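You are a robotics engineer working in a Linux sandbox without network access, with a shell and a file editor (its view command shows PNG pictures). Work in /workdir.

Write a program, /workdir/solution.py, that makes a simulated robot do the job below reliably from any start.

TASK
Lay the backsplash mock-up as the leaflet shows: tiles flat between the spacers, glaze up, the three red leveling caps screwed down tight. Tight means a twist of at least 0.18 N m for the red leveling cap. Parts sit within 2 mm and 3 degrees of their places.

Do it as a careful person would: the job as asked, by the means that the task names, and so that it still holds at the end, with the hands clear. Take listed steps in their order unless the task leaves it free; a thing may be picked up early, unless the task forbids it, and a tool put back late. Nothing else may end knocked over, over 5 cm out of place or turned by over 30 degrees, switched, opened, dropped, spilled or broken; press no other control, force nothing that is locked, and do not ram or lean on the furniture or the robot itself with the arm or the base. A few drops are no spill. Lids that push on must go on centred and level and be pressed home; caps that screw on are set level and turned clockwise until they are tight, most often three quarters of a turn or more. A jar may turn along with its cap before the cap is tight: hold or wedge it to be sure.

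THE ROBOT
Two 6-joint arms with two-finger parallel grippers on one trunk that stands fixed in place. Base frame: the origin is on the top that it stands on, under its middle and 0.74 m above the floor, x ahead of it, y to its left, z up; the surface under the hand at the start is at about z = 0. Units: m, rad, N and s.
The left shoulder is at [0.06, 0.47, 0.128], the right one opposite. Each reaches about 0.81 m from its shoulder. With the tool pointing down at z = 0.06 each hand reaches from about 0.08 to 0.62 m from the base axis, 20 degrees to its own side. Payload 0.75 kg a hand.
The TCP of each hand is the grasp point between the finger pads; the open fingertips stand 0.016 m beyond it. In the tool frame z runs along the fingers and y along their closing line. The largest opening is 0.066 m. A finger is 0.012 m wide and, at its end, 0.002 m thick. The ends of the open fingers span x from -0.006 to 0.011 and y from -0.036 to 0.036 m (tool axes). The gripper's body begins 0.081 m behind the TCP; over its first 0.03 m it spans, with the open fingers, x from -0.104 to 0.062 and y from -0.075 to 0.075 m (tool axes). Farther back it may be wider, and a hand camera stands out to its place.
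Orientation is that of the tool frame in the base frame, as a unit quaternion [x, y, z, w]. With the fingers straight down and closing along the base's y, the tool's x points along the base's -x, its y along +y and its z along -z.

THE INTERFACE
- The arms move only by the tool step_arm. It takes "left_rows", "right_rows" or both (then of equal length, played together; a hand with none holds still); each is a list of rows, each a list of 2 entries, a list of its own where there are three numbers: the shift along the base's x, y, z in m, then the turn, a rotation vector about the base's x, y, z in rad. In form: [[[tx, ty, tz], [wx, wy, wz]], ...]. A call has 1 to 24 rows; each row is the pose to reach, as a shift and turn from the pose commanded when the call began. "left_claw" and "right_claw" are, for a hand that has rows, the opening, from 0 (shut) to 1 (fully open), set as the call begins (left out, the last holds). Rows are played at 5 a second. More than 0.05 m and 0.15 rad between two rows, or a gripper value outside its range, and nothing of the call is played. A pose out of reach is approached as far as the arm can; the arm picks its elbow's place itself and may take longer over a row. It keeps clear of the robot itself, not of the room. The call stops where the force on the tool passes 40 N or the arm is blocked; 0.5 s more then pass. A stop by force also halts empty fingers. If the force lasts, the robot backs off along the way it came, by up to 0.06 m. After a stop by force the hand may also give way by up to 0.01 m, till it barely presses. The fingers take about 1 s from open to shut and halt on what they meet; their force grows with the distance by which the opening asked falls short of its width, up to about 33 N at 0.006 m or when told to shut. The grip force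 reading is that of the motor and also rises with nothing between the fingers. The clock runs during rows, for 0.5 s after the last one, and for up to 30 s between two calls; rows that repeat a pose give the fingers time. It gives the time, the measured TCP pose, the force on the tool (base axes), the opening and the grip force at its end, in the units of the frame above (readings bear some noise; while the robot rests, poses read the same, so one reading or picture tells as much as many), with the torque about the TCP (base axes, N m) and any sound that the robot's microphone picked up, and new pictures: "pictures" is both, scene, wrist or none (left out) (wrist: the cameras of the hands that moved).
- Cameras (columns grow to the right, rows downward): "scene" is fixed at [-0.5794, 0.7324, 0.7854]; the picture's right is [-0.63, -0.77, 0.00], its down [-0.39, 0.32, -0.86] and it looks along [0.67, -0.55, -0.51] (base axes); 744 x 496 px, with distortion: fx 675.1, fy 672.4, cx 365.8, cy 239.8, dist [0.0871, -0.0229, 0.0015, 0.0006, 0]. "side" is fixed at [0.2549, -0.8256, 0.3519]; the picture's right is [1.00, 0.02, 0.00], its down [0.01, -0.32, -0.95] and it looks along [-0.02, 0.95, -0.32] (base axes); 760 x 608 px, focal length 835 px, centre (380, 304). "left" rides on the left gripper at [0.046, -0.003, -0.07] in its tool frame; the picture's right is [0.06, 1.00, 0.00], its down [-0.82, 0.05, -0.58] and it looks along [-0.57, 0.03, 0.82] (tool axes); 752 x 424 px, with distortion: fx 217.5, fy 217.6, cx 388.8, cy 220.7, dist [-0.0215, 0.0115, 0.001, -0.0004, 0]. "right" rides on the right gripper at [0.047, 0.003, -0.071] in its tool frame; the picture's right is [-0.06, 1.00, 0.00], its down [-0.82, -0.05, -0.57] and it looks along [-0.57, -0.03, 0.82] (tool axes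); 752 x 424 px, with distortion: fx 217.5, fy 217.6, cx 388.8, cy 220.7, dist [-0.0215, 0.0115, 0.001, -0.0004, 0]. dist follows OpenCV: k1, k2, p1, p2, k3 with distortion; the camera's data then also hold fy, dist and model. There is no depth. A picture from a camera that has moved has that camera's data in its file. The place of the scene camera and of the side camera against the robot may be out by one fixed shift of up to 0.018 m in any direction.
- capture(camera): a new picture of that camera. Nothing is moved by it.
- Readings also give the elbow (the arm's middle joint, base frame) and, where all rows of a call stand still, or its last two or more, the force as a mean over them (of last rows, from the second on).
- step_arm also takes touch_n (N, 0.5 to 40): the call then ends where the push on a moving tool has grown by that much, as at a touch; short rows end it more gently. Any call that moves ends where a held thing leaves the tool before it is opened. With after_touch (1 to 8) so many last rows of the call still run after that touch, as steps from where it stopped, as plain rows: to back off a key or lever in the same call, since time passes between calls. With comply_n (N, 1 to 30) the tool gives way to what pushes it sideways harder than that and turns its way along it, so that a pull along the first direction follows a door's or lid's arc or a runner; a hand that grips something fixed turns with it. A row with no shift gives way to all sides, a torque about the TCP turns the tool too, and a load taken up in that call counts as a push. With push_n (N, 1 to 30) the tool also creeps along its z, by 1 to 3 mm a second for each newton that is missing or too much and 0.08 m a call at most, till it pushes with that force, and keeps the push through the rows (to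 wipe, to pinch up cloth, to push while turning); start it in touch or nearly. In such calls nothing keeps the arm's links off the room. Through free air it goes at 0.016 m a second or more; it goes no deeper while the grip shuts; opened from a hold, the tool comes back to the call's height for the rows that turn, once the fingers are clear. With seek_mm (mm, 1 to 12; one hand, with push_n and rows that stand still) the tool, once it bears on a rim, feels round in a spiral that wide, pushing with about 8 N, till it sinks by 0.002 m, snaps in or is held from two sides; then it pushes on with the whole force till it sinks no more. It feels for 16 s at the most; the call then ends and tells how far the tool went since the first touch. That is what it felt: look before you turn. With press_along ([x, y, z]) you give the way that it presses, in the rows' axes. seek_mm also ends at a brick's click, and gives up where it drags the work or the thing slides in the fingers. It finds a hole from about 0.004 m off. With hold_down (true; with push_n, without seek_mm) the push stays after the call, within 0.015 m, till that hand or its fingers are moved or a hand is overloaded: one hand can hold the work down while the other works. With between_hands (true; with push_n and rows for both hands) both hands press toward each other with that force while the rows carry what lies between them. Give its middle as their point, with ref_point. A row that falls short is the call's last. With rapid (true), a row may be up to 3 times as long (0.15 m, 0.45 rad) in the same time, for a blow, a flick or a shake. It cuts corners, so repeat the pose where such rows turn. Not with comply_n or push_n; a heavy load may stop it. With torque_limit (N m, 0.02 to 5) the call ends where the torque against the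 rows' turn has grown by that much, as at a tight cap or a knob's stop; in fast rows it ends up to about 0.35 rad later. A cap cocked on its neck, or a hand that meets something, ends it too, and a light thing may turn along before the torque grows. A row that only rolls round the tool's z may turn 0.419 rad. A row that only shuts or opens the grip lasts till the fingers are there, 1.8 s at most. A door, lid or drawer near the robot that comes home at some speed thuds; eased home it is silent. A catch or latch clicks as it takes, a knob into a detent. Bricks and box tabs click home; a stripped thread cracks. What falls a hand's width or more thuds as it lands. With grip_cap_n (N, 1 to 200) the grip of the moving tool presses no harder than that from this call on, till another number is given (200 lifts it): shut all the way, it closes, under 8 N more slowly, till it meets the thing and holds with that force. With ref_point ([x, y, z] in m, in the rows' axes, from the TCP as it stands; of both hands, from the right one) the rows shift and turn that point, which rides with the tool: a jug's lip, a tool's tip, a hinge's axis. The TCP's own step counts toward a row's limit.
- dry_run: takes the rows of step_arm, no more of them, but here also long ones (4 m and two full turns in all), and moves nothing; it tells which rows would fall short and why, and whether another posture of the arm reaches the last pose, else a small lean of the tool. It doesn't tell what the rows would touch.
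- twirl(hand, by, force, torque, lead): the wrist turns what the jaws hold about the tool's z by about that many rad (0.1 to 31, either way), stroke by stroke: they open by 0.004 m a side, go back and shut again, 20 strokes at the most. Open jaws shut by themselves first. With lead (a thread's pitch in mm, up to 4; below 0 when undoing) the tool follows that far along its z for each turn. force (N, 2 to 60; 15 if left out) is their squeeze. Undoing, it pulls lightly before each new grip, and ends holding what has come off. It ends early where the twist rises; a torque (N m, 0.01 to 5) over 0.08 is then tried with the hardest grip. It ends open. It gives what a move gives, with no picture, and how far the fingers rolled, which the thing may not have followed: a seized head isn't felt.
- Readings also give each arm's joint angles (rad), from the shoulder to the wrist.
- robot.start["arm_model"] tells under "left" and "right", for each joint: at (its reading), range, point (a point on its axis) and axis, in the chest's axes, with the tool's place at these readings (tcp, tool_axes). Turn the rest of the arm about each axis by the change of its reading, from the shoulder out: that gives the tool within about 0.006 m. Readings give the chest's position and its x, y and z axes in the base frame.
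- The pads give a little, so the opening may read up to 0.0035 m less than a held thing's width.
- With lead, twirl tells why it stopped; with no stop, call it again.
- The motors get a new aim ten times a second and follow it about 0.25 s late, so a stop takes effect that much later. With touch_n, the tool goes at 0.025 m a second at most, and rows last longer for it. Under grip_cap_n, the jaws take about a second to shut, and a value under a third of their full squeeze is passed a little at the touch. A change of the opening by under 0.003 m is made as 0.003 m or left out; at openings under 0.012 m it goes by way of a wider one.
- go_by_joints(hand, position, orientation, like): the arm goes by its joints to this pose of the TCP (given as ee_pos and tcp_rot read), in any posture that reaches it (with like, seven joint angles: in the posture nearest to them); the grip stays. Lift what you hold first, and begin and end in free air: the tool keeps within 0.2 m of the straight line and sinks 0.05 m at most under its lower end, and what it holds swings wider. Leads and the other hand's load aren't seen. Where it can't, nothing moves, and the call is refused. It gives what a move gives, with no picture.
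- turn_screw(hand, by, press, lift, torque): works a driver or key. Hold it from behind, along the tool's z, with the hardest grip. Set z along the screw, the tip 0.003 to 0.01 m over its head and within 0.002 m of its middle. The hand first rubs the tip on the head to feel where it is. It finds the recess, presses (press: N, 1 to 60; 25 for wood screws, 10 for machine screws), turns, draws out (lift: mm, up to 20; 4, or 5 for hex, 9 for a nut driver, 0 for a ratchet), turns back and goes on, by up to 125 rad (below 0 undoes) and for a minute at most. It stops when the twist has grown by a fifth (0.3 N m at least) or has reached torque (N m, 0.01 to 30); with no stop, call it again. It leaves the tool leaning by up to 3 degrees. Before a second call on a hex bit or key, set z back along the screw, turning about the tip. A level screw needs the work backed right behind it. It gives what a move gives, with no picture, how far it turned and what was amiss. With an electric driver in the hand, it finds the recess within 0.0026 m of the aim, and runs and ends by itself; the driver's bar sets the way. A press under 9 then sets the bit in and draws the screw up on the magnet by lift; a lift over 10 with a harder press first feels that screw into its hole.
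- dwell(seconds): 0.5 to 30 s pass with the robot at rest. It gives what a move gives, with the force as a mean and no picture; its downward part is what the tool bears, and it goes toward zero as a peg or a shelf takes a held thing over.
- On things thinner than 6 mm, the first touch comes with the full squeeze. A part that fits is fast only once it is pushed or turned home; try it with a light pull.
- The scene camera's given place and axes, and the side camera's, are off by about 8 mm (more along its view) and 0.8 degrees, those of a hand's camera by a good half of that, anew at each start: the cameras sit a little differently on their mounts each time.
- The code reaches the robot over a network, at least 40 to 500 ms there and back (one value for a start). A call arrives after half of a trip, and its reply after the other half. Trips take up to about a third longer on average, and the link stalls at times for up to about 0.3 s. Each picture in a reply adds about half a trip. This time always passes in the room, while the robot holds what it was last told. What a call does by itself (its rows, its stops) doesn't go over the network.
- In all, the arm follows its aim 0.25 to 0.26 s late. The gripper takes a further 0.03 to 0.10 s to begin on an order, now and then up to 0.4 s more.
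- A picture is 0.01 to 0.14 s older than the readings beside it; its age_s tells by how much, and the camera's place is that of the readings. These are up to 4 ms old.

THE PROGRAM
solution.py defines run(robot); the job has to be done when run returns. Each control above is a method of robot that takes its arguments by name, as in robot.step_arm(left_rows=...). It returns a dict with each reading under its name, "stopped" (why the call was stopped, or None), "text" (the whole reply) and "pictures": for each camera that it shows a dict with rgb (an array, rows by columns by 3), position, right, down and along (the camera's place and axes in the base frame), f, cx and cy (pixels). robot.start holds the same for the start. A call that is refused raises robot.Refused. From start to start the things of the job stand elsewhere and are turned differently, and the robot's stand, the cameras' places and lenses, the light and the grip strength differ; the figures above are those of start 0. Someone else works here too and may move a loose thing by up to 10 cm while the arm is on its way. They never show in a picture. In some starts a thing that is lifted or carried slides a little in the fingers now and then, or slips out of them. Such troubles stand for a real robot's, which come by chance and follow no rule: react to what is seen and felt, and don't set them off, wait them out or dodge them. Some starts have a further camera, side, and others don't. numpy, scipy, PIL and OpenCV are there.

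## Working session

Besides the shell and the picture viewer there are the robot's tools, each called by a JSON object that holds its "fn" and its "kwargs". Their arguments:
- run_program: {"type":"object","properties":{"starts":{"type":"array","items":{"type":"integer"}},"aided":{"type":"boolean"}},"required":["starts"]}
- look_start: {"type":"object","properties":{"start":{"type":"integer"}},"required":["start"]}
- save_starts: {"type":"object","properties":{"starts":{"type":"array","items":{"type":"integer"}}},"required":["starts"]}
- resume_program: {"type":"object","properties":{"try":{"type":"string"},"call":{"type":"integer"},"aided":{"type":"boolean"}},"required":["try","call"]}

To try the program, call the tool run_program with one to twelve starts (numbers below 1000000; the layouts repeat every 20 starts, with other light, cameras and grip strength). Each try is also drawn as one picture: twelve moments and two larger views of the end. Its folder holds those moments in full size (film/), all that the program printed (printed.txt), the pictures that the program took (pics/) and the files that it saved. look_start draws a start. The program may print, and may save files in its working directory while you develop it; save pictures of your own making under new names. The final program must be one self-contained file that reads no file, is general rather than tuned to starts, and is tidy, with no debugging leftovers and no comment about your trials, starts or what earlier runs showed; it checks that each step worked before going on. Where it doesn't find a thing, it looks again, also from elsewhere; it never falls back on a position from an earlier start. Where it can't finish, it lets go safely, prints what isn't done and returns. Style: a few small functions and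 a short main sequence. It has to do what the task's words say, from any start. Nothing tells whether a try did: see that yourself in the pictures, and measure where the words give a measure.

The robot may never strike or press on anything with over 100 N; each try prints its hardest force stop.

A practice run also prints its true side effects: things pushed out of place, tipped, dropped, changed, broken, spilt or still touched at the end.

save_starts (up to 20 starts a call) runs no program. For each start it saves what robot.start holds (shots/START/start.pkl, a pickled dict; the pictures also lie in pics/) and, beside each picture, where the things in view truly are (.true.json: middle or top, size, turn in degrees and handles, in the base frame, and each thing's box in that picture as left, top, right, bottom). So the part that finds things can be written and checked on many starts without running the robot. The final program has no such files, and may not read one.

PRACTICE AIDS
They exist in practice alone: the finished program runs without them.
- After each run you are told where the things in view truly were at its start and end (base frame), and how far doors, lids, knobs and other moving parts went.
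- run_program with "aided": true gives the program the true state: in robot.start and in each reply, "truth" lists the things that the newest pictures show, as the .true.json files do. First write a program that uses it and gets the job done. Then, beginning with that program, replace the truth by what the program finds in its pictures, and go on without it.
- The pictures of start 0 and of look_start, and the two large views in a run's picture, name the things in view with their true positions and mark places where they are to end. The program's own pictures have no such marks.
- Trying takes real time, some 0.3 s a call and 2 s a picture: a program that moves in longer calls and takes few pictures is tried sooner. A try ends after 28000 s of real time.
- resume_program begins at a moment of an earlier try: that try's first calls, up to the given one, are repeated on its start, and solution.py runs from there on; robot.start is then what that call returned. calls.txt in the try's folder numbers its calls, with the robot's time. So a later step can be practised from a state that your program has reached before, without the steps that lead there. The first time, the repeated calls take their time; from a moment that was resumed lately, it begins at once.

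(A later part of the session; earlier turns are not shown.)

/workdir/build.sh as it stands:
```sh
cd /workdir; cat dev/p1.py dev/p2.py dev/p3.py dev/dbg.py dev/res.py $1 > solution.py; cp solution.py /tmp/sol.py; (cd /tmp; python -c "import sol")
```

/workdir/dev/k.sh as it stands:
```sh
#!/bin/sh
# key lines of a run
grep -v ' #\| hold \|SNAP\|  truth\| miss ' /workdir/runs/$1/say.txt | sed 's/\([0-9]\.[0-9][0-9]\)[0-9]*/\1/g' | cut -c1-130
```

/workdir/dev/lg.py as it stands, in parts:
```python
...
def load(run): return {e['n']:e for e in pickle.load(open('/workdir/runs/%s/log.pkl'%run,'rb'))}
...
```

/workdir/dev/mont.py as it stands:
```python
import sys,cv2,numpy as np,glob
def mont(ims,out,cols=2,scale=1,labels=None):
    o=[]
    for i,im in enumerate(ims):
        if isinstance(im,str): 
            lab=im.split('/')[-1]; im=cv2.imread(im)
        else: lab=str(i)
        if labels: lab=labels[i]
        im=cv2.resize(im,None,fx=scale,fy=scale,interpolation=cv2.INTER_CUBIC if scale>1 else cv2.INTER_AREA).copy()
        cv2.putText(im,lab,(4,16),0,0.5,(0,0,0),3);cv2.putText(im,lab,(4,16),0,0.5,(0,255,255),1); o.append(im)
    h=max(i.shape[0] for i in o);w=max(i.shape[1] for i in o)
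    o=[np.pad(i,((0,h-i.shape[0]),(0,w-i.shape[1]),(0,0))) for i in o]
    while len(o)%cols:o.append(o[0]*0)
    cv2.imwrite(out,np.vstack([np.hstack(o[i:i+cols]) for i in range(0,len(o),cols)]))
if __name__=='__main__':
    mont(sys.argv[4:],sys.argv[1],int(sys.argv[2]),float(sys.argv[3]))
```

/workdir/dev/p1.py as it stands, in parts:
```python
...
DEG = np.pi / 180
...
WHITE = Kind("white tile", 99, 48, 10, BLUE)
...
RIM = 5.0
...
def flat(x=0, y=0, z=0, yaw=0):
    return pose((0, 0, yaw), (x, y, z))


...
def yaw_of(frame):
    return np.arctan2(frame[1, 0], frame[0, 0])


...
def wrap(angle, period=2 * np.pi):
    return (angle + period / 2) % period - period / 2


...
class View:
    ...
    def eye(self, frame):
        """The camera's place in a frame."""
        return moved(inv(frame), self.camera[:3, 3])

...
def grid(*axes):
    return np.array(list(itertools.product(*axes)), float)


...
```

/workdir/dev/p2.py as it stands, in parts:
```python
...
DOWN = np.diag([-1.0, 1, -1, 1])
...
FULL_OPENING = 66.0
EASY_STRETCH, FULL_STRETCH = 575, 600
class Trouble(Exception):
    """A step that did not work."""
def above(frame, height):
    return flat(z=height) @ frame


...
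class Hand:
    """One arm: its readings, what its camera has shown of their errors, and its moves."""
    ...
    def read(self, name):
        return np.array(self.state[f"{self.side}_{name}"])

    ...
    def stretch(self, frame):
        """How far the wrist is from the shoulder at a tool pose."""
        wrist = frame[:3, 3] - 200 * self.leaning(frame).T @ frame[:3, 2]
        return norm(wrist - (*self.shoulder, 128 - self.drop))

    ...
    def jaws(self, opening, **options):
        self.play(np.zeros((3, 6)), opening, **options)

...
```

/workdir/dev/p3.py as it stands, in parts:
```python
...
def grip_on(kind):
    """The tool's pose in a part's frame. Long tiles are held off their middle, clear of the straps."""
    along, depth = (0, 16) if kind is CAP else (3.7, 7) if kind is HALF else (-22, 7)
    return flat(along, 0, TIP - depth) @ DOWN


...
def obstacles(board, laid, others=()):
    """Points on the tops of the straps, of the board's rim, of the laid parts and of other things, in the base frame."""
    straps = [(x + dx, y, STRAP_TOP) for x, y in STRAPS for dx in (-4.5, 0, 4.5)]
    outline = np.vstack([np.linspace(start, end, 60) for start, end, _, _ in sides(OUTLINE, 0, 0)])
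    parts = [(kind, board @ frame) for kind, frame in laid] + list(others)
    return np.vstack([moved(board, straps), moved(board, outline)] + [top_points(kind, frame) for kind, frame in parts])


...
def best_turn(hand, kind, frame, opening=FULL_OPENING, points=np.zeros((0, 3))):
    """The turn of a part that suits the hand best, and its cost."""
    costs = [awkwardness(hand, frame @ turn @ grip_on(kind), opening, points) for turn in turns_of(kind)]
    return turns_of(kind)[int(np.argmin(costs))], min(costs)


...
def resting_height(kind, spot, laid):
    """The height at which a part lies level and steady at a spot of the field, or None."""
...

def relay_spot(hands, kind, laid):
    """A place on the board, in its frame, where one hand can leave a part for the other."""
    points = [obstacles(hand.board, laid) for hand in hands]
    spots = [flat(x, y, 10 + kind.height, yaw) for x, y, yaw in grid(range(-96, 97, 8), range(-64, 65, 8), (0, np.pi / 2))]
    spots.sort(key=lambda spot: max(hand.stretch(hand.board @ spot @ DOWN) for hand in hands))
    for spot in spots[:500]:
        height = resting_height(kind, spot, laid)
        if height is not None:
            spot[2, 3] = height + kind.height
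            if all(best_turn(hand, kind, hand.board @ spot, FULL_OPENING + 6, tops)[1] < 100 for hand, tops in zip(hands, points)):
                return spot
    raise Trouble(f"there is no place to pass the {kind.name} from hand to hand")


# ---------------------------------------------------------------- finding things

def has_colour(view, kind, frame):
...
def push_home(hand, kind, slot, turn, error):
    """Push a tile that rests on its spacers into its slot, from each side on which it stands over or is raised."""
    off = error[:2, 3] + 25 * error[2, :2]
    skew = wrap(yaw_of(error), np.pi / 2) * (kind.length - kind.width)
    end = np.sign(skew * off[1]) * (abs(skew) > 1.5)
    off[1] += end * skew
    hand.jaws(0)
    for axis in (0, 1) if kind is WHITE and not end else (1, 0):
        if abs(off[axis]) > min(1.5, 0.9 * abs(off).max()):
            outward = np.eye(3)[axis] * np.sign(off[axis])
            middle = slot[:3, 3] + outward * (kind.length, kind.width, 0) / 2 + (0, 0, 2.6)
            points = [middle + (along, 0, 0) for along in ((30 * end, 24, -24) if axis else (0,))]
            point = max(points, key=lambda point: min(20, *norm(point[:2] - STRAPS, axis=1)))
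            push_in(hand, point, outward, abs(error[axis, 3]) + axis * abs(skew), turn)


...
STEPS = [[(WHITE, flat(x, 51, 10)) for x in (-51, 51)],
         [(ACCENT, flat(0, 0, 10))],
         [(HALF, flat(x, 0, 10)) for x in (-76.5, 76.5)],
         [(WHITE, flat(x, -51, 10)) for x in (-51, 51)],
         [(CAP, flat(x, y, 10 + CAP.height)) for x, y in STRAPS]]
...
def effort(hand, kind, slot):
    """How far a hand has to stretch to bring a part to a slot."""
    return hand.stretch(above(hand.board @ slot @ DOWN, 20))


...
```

```bash
cd /workdir && sed -n 110,175p runs/021_start1/say.txt | grep -v ' #' | cut -c1-150; grep -n 'c7[5-9] \|c80 \|c9[2-7] ' runs/021_start1/moves.txt | cut -c1-220; sh dev/k.sh 021_start3 | sed -n 1,60p
```

```text
[296]    true [2.0 1.1 3.0] 2.0 3
[301]    true [2.0 1.1 3.0] 2.0 3
[301] free [ 1.8  1.4  3.7  1.7 -3.0  2.8] 0.83 tight [1.2 1.3 0.2 0.0 0.0 0.9] 0.32
[301] misfit [ 1.8  1.4  3.7  1.7 -3.0  2.8] 0.83
[309] push [ 0.8 11.8 -0.9] lean 0
[310] push [ 0.7  4.1 -4.3] lean 0
[310] pushed [ 0.7  4.1 -4.3]
[320] push [13.8 -0.4 -1.1] lean 0
[322] push [ 9.9 -0.2 -2.4] lean 0
[324] pushed [ 9.9  0.2 -2.1]
[336]    true [3.1 0.2 3.0] 1.0 3
[341]    true [3.1 0.2 3.0] 1.0 3
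[341] free [ 2.5  0.4  3.0  0.5 -3.1  1.0] 0.95 tight [ 1.9  0.9 -0.0  0.0 -0.0  1.4] 0.60
[341] misfit [ 2.5  0.4  3.0  0.5 -3.1  1.0] 0.95
[350] push [14.2 -0.9 -2.0] lean 0
[352] push [10.1 -0.1 -1.9] lean 0
[353] pushed [10.1 -0.1 -1.8]
[364]    true [2.0 2.1 3.0] 2.9 3
[370]    true [2.0 2.1 3.0] 2.9 3
[370] free [ 1.7  1.4  3.6  1.7 -3.1  2.7] 0.97 tight [ 1.1  1.1  0.1  0.0 -0.0  1.7] 0.50
[370] misfit [ 1.7  1.4  3.6  1.7 -3.1  2.7] 0.97
[379] push [ 0.2 12.3 -0.6] lean 0
[380] push [-2.6  5.6 -1.1] lean 0
[382] pushed [-0.9  0.8  0.5]
[396] push [11.8  0.8  1.6] lean 0
[397] push [ 8.5 -0.5 -1.2] lean 0
[399] pushed [ 6.2  1.0 -2.2]
[411]    true [-0.9  0.0  0.0] 0.0 0
[416]    true [-0.9  0.0  0.0] 0.0 0
[416] free [-0.3 -0.2  0.3  0.4  0.0  0.0] 0.86 tight [-0.4 -0.2  0.2  0.0  0.0  0.1] 0.87
[416] misfit [-0.4 -0.2  0.2  0.0  0.0  0.1] 0.87
[416] ===== white tile [-51.0  51.0] [546.0 630.8]
[416] SNAP 229
[425] pick left white tile 0.0
[437] miss [ 1.0 -0.0  1.5]
[442] hold [ 0.2 -0.2  1.8 -0.3  0.1  0.9] 47.300000000000004 
[448] hold [ 0.2 -0.4  1.9 -0.7  0.1  0.8] 47.300000000000004 
75:[138] c75 r n2 cmd [ -0.1  -4.0 -24.1  -1.4   1.2  -0.2] got [ 2.4  2.8 -6.7  0.6 -0.4  0.0] lag [-1.0  1.0  1.0 -0.1  1.0 -0.5] F [0.8 0.9 2.6] st503   
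76:[139] c76 r n2 cmd [-0.8 -2.3 -1.0 -0.6  0.4  0.0] got [-0.6 -2.0 -2.7 -0.7  0.5 -0.0] lag [-1.0  0.7  1.0 -0.3  1.0 -0.7] F [-0.7 -1.8  0.4] st504   
77:[141] c77 r n4 cmd [ 0.2  9.2  3.4  0.5 -0.5  0.3] got [ 0.3  3.2  0.4 -0.0 -0.0  0.2] lag [ 1.0  0.9 -1.0 -0.5  1.0  1.0] F [-4.4 -5.8 -0.2] st506   
78:[142] c78 r n5 cmd [-1.0  6.6  0.8  0.0 -0.1 -0.1] got [ 0.8  0.6  0.1 -0.7  0.5 -0.6] lag [ 1.0  0.9 -1.0 -0.1 -1.0  1.0] F [ -8.7 -11.1   1.3] st510   
79:[144] c79 r n2 cmd [-2.8 -0.7 16.6  1.4 -1.1  0.5] got [-3.8  6.3  7.4  1.1 -1.0  0.8] lag [-1.0 -1.0  1.0  1.0  0.5 -1.0] F [ 4.3  5.4 -1.1] st509   
80:[145] c80 r n3 cmd [ 2.4  2.9 26.1  0.5 -0.5 -0.0] got [ 0.6  2.3 22.0  0.4 -0.1 -0.1] lag [-1.0 -1.0 -0.6 -0.9  1.0 -1.0] F [ 0.0  0.1 -3.3] st516   
92:[169] c92 r n2 cmd [-0.0  2.5  2.2  0.1  0.0 -0.0] got [-1.1  0.6 -1.4 -0.2  0.2 -0.0] lag [ 1.0  0.9 -1.0 -0.5  1.0  1.0] F [-4.3 -3.7 -0.4] st501   
93:[170] c93 r n2 cmd [ 2.4  3.4 17.3  1.5 -1.3 -0.0] got [ 0.4  2.1  3.7  0.2 -0.2  0.1] lag [ 0.4 -1.0 -0.8 -0.2 -0.2  1.0] F [ 0.8  0.8 -3.4] st503   
94:[172] c94 r n4 cmd [ -1.7   3.4 -14.3  -1.2   1.1  -0.0] got [-0.3  4.1  0.0  0.1 -0.1  0.1] lag [ 0.7  1.0 -1.0  0.2  1.0  1.0] F [-4.4 -4.9 -0.2] st505   
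95:[173] c95 r n4 cmd [ 0.3  5.9 -0.1  0.1  0.0 -0.2] got [ 0.4  0.5 -0.3 -0.8  0.6 -0.8] lag [ 1.0  1.0 -1.0  1.0 -1.0 -1.0] F [-10.6 -14.5   4.9] st509   
96:[174] c96 r n2 cmd [ 1.0 -3.0 16.0  1.6 -1.2  0.3] got [ 2.5 -0.2  1.9  0.3 -0.5  0.0] lag [-0.2 -1.0  1.0  1.0 -1.0 -1.0] F [ 2.1  1.1 -2.3] st509   
97:[176] c97 r n3 cmd [ 1.9  2.2 26.0  0.3 -0.3 -0.0] got [ 1.2  5.8 25.0  0.9 -0.7  0.3] lag [-1.0 -1.0  0.4  0.6  1.0 -0.7] F [-0.2  0.4 -3.3] st517   
[22] ===== white tile [51.0 51.0] [644.4 570.5]
[26] pick left white tile 0.0
[43] relay [ -8.0 -64.0  15.0   0.0   0.0   0.0]
[59] lower 1.63 [  -6.5  -63.4   17.9    0.0   -0.1 -180.0]
[74] pick right white tile 0.0
[96] lower 0.87 [ 54.6  53.5  24.4   0.3  -0.1 179.9]
[102] lower 1.51 [  55.1   52.9   14.6   -0.3   -0.3 -180.0]
[114]    true [3.3 1.1 3.0] 1.0 3
[118]    true [3.3 1.1 3.0] 1.0 3
[118] free [ 3.9  0.5  2.6  0.3 -3.0  1.0] 0.89 tight [0.8 0.2 0.0 0.0 0.0 0.0] 0.47
[118] misfit [ 3.9  0.5  2.6  0.3 -3.0  1.0] 0.89
[124] push [15.1 -0.4 -1.4] lean 0
[126] push [ 9.9  0.4 -1.7] lean 0
[128] pushed [ 9.9  0.4 -1.7]
[138]    true [2.3 1.2 3.0] 2.0 3
[143]    true [2.3 1.2 3.0] 2.0 3
[143] free [ 2.6  0.5  2.9 -0.1 -2.7  1.3] 0.86 tight [1.7 0.4 0.0 0.0 0.0 0.3] 0.50
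[143] misfit [ 2.6  0.5  2.9 -0.1 -2.7  1.3] 0.86
[150] push [13.2 -0.7 -1.5] lean 0
[151] push [ 9.6  1.1 -0.6] lean 0
[153] pushed [ 9.7  1.1 -0.7]
[164]    true [1.5 2.3 3.0] 2.0 3
[168]    true [1.5 2.3 3.0] 2.0 3
[168] free [ 2.4  0.7  3.0  0.8 -2.8  1.6] 0.91 tight [ 1.5  0.4  0.0  0.0 -0.0  0.6] 0.53
[168] misfit [ 2.4  0.7  3.0  0.8 -2.8  1.6] 0.91
[174] push [13.5 -0.9 -1.8] lean 0
[176] push [10.8 -0.5 -3.9] lean 0
[178] pushed [ 8.9  2.7 -0.5]
[188]    true [1.5 2.3 3.0] 2.9 3
[193]    true [1.5 2.3 3.0] 2.9 3
[193] free [ 1.8  1.6  3.4  1.9 -3.0  2.9] 0.89 tight [ 0.8  1.2 -0.0  0.0 -0.0  1.8] 0.47
[193] misfit [ 1.8  1.6  3.4  1.9 -3.0  2.9] 0.89
[202] push [-0.8 12.0  2.2] lean 2
[203] push [ 0.6  6.8 -1.4] lean 2
[205] pushed [2.5 0.6 0.7]
[213] push [12.5  0.2 -0.1] lean 0
[215] push [ 6.6 -1.0  0.5] lean 0
[216] pushed [2.9 0.4 0.5]
[226]    true [-0.8  0.5  0.0] 0.0 0
[231]    true [-0.8  0.5  0.0] 0.0 0
[231] free [ 0.4  0.1 -0.0  0.0  0.0  0.1] 0.87 tight [0.4 0.1 0.0 0.0 0.0 0.1] 0.88
[231] misfit [0.4 0.1 0.0 0.0 0.0 0.1] 0.88
[231] ===== white tile [-51.0  51.0] [557.5 645.1]
[238] pick left white tile 0.0
[264] lower 0.59 [-54.6  53.8  24.2  -0.2  -0.1  -0.1]
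[266] lower 1.12 [-55.0  54.5  15.4   0.1   0.1   0.0]
[277]    true [-4.2  3.4  5.0] 1.0 0
[283]    true [-4.2  3.4  5.0] 1.0 0
[283] free [-3.6  3.7  5.2 -0.1 -0.0  0.2] 1.00 tight [ 1.1  3.0  0.1 -0.0  0.0  0.0] 0.49
[283] misfit [-3.6  3.7  5.2 -0.1 -0.0  0.2] 1.00
[290] push [-14.0   0.2  -0.5] lean 0
[291] push [-12.7  -1.6  -4.4] lean 0
[291] pushed [-12.7  -1.6  -4.4]
[299] push [ 0.3 10.7 -0.6] lean 1
[301] push [ 0.8  7.0 -1.1] lean 1
[302] pushed [-0.4 -0.3  1.5]
[311]    true [-3.7 -0.7  3.0] 1.0 3
[315]    true [-3.7 -0.7  3.0] 1.0 3
[315] free [-3.1 -0.2  2.8 -0.9  2.4  0.4] 0.94 tight [-2.4  0.4  0.1  0.0  0.0 -0.0] 0.67
[315] misfit [-3.1 -0.2  2.8 -0.9  2.4  0.4] 0.94
```

```bash
cd /workdir && cat > dev/trelay.py <<'EOF'
exec(open('/workdir/dev/lg.py').read())
import json,time
class Rb: pass
rng=np.random.default_rng(0)
for s in map(int,sys.argv[1:]) if len(sys.argv)>1 else range(20):
    r=Rb();r.start=pickle.load(open(f'/workdir/shots/{s}/start.pkl','rb'));r.start['text']=''
    hands=[Hand(r,'left'),Hand(r,'right')]
    tb=[t for t in json.load(open(f'/workdir/shots/{s}/pics/000_right.true.json'))['things'] if 'backer' in t['name']][0]
    for h in hands: h.board=flat(*np.array(tb['centre'][:2])*1000+np.array([0,-10*np.sign(h.shoulder[1])]),30,tb['yaw']*DEG)@flat(0,4.75)
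    o=f"{s:2d} {tb['centre'][0]*1000:.0f} {tb['centre'][1]*1000:3.0f} {tb['yaw']:4.0f}:"
    laid=[];t0=time.time()
    for step in STEPS:
        src=hands[step[0][0].length<=48]
        for kind,slot in sorted(step,key=lambda item:-effort(src,*item)):
            best=min(hands,key=lambda h:effort(h,kind,slot))
            if effort(src,kind,slot)>max(EASY_STRETCH,effort(best,kind,slot)+8):
                try:
                    sp=relay_spot(hands,kind,laid)
                    o+=' %s%d(%d,%d,%d,%d s%d)'%(kind.name.split()[-2][0],len(laid),*sp[:3,3],round(yaw_of(sp)/DEG),max(h.stretch(above(h.board@sp@best_turn(h,kind,h.board@sp,72,obstacles(h.board,laid))[0]@grip_on(kind),25)) for h in hands))
                except Trouble: o+=' %s%d(NONE %d/%d)'%(kind.name.split()[-2][0],len(laid),effort(src,kind,slot),effort(best,kind,slot))
            laid.append((kind,slot))
    print(o,'%.1fs'%(time.time()-t0))
EOF
python dev/trelay.py
```

```text
 0 290   7  -94: w0(8,-64,15,0 s513) h3(0,-64,15,0 s542) l7(8,-64,43,0 s539) 0.2s
 1 329  11  -93: w0(8,-64,15,0 s530) h3(0,-64,15,0 s558) w5(0,64,20,0 s595) l7(16,-64,43,0 s552) l8(16,-64,43,0 s552) 1.4s
 2 317  -5  176: w0(88,16,15,0 s540) w1(88,16,15,0 s540) l7(88,0,43,0 s539) 0.4s
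 3 352   3  -83: w0(-8,-64,15,0 s539) h3(0,-64,15,0 s559) w5(NONE 604/513) l7(-8,-64,43,0 s562) l8(-8,-64,43,0 s562) 1.7s
 4 310   3  -89: w0(0,-64,15,0 s520) h3(0,-64,15,0 s541) w5(0,64,20,0 s582) l7(0,-64,43,0 s545) 1.1s
 5 295  -5  169: w0(88,16,15,0 s522) l7(88,8,43,0 s530) 0.2s
 6 324 -10  -91: w0(-8,-64,15,0 s563) h3(0,-64,15,0 s552) w5(0,64,20,0 s596) l7(-8,-64,43,0 s549) 1.3s
 7 298  -8  173: w0(88,16,15,0 s532) w1(88,16,15,0 s532) l7(88,0,43,0 s532) 0.4s
 8 311   4 -168: w0(88,16,15,0 s560) w1(88,16,15,0 s560) h3(64,24,20,0 s577) l7(88,-16,43,0 s537) 1.2s
 9 325  18  -90: w0(16,-64,15,0 s564) h3(0,-64,15,0 s560) l7(16,-64,43,0 s550) l8(16,-64,43,0 s550) 0.3s
10 334   6    2: h3(-64,24,20,0 s578) w5(-88,16,20,0 s551) w6(-88,16,20,0 s551) l7(-88,-8,43,0 s542) 0.9s
11 292  17  -92: w0(8,-64,15,0 s521) h3(0,-64,15,0 s550) l7(16,-64,43,0 s540) l8(16,-64,43,0 s540) 0.4s
12 331  -9  173: w0(88,16,15,0 s542) w1(88,16,15,0 s542) a2(88,40,20,0 s564) l7(88,0,43,0 s543) 0.9s
13 304  23  177: w0(88,24,15,0 s520) h3(64,24,20,0 s540) l7(88,24,43,0 s533) l8(88,24,43,0 s533) 0.3s
14 324  34    3: h3(0,-64,15,0 s594) w5(-88,-64,15,0 s555) l7(-88,-32,43,0 s541) l8(-88,-32,43,0 s541) 0.9s
15 335   5  -93: w0(8,-64,15,0 s567) h3(0,-64,15,0 s555) w5(0,64,20,0 s593) l7(8,-64,43,0 s553) 1.3s
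16 318  18   -2: h3(-64,24,20,0 s588) w5(-88,-64,15,0 s558) l7(-88,-24,43,0 s538) 1.1s
17 290 -46  -19: w0(-88,16,15,0 s529) a2(-80,40,20,0 s552) w5(-88,16,20,0 s530) w6(-88,16,20,0 s530) 0.5s
18 314 -16  179: w0(88,16,15,0 s555) w1(88,16,15,0 s555) a2(88,-64,15,0 s565) 1.6s
19 320 -43  -85: w0(-80,-64,15,0 s586) a2(-80,-64,15,0 s586) h3(-40,24,20,0 s583) w5(-88,-64,15,0 s593) 1.1s
```

```bash
cd /workdir && sed -i 's/range(-64, 65, 8), (0, np.pi \/ 2))/range(-68, 69, 8), (0, np.pi \/ 2))/' dev/p3.py && grep -n "range(-68" dev/p3.py && python dev/trelay.py
```

```text
85:    spots = [flat(x, y, 10 + kind.height, yaw) for x, y, yaw in grid(range(-96, 97, 8), range(-68, 69, 8), (0, np.pi / 2))]
 0 290   7  -94: w0(8,-68,15,0 s512) h3(0,-68,15,0 s541) l7(8,-60,43,0 s540) 0.2s
 1 329  11  -93: w0(16,-60,15,0 s564) h3(0,-68,15,0 s557) w5(8,-68,15,0 s529) l7(16,-60,43,0 s553) l8(16,-60,43,0 s553) 0.4s
 2 317  -5  176: w0(88,12,15,0 s536) w1(88,12,15,0 s536) l7(88,-4,43,0 s536) 0.3s
 3 352   3  -83: w0(-8,-68,15,0 s537) h3(0,-68,15,0 s558) w5(-8,-68,15,0 s537) l7(-8,-60,43,0 s564) l8(-8,-60,43,0 s564) 0.4s
 4 310   3  -89: w0(0,-68,15,0 s518) h3(0,-68,15,0 s539) w5(0,-68,15,0 s518) l7(0,-60,43,0 s546) 0.3s
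 5 295  -5  169: w0(88,12,15,0 s518) l7(88,4,43,0 s532) 0.2s
 6 324 -10  -91: w0(-8,-68,15,0 s562) h3(0,-68,15,0 s551) w5(-8,-68,15,0 s523) l7(-8,-60,43,0 s551) 0.3s
 7 298  -8  173: w0(88,12,15,0 s529) w1(88,12,15,0 s529) l7(88,-4,43,0 s532) 0.3s
 8 311   4 -168: w0(88,12,15,0 s556) w1(88,12,15,0 s556) h3(8,-12,20,0 s564) l7(88,-20,43,0 s534) 1.0s
 9 325  18  -90: w0(16,-68,15,0 s563) h3(0,-68,15,0 s559) l7(16,-60,43,0 s552) l8(16,-60,43,0 s552) 0.3s
10 334   6    2: h3(-48,12,20,0 s567) w5(-88,12,20,0 s547) w6(-88,12,20,0 s547) l7(-88,-4,43,0 s545) 0.7s
11 292  17  -92: w0(8,-68,15,0 s520) h3(0,-68,15,0 s549) l7(16,-60,43,0 s541) l8(16,-60,43,0 s541) 0.4s
12 331  -9  173: w0(88,12,15,0 s539) w1(88,12,15,0 s539) a2(88,36,20,0 s561) l7(88,-4,43,0 s542) 0.7s
13 304  23  177: w0(88,20,15,0 s524) h3(56,20,20,0 s542) l7(88,20,43,0 s534) l8(88,20,43,0 s534) 0.3s
14 324  34    3: h3(-8,-12,20,0 s591) w5(-88,-60,15,0 s551) l7(-88,-36,43,0 s540) l8(-88,-36,43,0 s540) 0.8s
15 335   5  -93: w0(8,-68,15,0 s526) h3(0,-68,15,0 s554) w5(8,-68,15,0 s526) l7(8,-60,43,0 s554) 0.3s
16 318  18   -2: h3(-8,-12,20,0 s575) w5(-88,-60,15,0 s554) l7(-88,-28,43,0 s538) 0.8s
17 290 -46  -19: w0(-88,12,15,0 s525) a2(-80,36,20,0 s548) w5(-88,12,20,0 s526) w6(-88,12,20,0 s526) 0.4s
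18 314 -16  179: w0(88,12,15,0 s551) w1(88,12,15,0 s551) a2(88,-60,15,0 s561) 1.1s
19 320 -43  -85: w0(-80,-68,15,0 s585) a2(-80,-68,15,0 s585) h3(-40,12,20,0 s573) w5(-80,-68,15,0 s585) 0.9s
```

```bash
cd /workdir && python - <<'EOF'
import re
s=open('dev/p3.py').read()
old=s[s.index('def relay_spot('):s.index('# ---------------------------------------------------------------- finding things')]
new='''def relay_spot(hands, kind, laid):
    """A place on the board, in its frame, where one hand can leave a part for the other."""
    points, choices = [obstacles(hand.board, laid) for hand in hands], []
    spots = [flat(x, y, 10 + kind.height, yaw) for x, y, yaw in grid(range(-96, 97, 8), range(-68, 69, 8), (0, np.pi / 2))]
    for spot in sorted(spots, key=lambda spot: max(hand.stretch(hand.board @ spot @ DOWN) for hand in hands)):
        height = resting_height(kind, spot, laid) if len(choices) < 12 else None
        if height is not None:
            spot[2, 3] = height + kind.height
            cost = max(best_turn(hand, kind, hand.board @ spot, FULL_OPENING + 6, tops)[1] for hand, tops in zip(hands, points))
            choices += [(cost, spot)] * int(cost < 100)
    if not choices:
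        raise Trouble(f"there is no place to pass the {kind.name} from hand to hand")
    return min(choices, key=lambda choice: choice[0])[1]


'''
s=s.replace(old,new)
old=s[s.index('    off = error[:2, 3] + 25 * error[2, :2]'):s.index('            outward = np.eye(3)[axis]')]
new='''    off = error[:2, 3] + 25 * error[2, :2]
    skew = wrap(yaw_of(error), np.pi / 2) * (kind.length - kind.width)
    end = np.sign(skew * off[1]) * (abs(skew) > (0.5 if error[2, 3] < RIM - 1 else 1.5))
    off[1] += end * max(abs(skew), 1.6) * np.sign(skew)
    hand.jaws(0)
    for axis in (0, 1) if kind is WHITE and not end else (1, 0):
        if abs(off[axis]) > min(1.5, 0.9 * abs(off).max()):
'''
s=s.replace(old,new)
open('dev/p3.py','w').write(s)
EOF
python dev/trelay.py
cat > dev/trelay2.py <<'EOF'
exec(open('/workdir/dev/lg.py').read())
class Rb: pass
rng=np.random.default_rng(0)
r=Rb();r.start=pickle.load(open(f'/workdir/shots/0/start.pkl','rb'));r.start['text']=''
hands=[Hand(r,'left'),Hand(r,'right')]
for s in range(60):
    x,y,yaw=rng.uniform(285,355),rng.uniform(-50,50),rng.choice([0,90,180,-90])+rng.uniform(-20,20)
    for h in hands: h.board=flat(x,y,30,yaw*DEG)@flat(0,4.75)
    laid=[];o='';worst=0
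    for step in STEPS:
        src=hands[step[0][0].length<=48]
        for kind,slot in sorted(step,key=lambda item:-effort(src,*item)):
            best=min(hands,key=lambda h:effort(h,kind,slot));worst=max(worst,effort(best,kind,slot))
            if effort(src,kind,slot)>max(EASY_STRETCH,effort(best,kind,slot)+8):
                try: sp=relay_spot(hands,kind,laid)
                except Trouble: o+=' %s%d(NONE %d/%d)'%(kind.name.split()[-2][0],len(laid),effort(src,kind,slot),effort(best,kind,slot))
            laid.append((kind,slot))
    if o or worst>595: print('%.0f %.0f %.0f worst %.0f'%(x,y,yaw,worst),o)
EOF
python dev/trelay2.py
```

```text
 0 290   7  -94: w0(0,-68,15,0 s520) h3(0,-68,15,0 s541) l7(8,-60,43,0 s540) 0.8s
 1 329  11  -93: w0(0,-68,15,0 s536) h3(0,-68,15,0 s557) w5(0,-68,15,0 s536) l7(16,-60,43,0 s553) l8(16,-60,43,0 s553) 5.0s
 2 317  -5  176: w0(88,12,15,0 s536) w1(88,12,15,0 s536) l7(88,-4,43,0 s536) 1.1s
 3 352   3  -83: w0(0,-68,15,0 s537) h3(0,-68,15,0 s558) w5(0,-68,15,0 s537) l7(-8,-60,43,0 s564) l8(-8,-60,43,0 s564) 4.8s
 4 310   3  -89: w0(0,-68,15,0 s518) h3(0,-68,15,0 s539) w5(0,-68,15,0 s518) l7(0,-60,43,0 s546) 3.6s
 5 295  -5  169: w0(88,12,15,0 s518) l7(88,4,43,0 s532) 0.4s
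 6 324 -10  -91: w0(0,-68,15,0 s530) h3(0,-68,15,0 s551) w5(0,-68,15,0 s530) l7(-8,-60,43,0 s551) 4.5s
 7 298  -8  173: w0(88,12,15,0 s529) w1(88,12,15,0 s529) l7(88,-4,43,0 s532) 1.0s
 8 311   4 -168: w0(88,-60,15,0 s552) w1(88,-60,15,0 s552) h3(64,28,20,0 s581) l7(88,-20,43,0 s534) 1.9s
 9 325  18  -90: w0(0,-68,15,0 s538) h3(0,-68,15,0 s559) l7(16,-60,43,0 s552) l8(16,-60,43,0 s552) 0.9s
10 334   6    2: h3(-88,36,20,0 s580) w5(-88,12,20,0 s547) w6(-88,12,20,0 s547) l7(-88,-12,43,0 s546) 1.6s
11 292  17  -92: w0(0,-68,15,0 s527) h3(0,-68,15,0 s549) l7(16,-60,43,0 s541) l8(16,-60,43,0 s541) 0.9s
12 331  -9  173: w0(88,12,15,0 s539) w1(88,12,15,0 s539) a2(88,36,20,90 s551) l7(88,-4,43,0 s542) 1.5s
13 304  23  177: w0(88,36,15,90 s518) h3(88,36,20,0 s542) l7(88,20,43,0 s534) l8(88,20,43,0 s534) 0.6s
14 324  34    3: h3(0,-60,15,0 s590) w5(-88,-60,15,0 s551) l7(-88,-36,43,0 s540) l8(-88,-36,43,0 s540) 1.9s
15 335   5  -93: w0(0,-68,15,0 s533) h3(0,-68,15,0 s554) w5(0,-68,15,0 s533) l7(8,-60,43,0 s554) 4.6s
16 318  18   -2: h3(-8,-12,20,0 s575) w5(-88,-60,15,0 s554) l7(-88,-28,43,90 s538) 1.5s
17 290 -46  -19: w0(-72,12,15,0 s524) a2(-80,36,20,90 s527) w5(-72,12,20,0 s525) w6(-72,12,20,0 s525) 0.9s
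18 314 -16  179: w0(88,12,15,0 s551) w1(88,12,15,0 s551) a2(88,36,20,90 s561) 2.2s
19 320 -43  -85: w0(0,-68,15,0 s563) a2(0,-68,15,0 s563) h3(0,-68,15,0 s584) w5(-88,-68,15,0 s592) 2.6s
351 -13 164 worst 601 
355 45 10 worst 596 
347 32 -11 worst 598 
346 -44 -95 worst 596 
```

```bash
cd /workdir && sh build.sh
```

```text
(no output)
```

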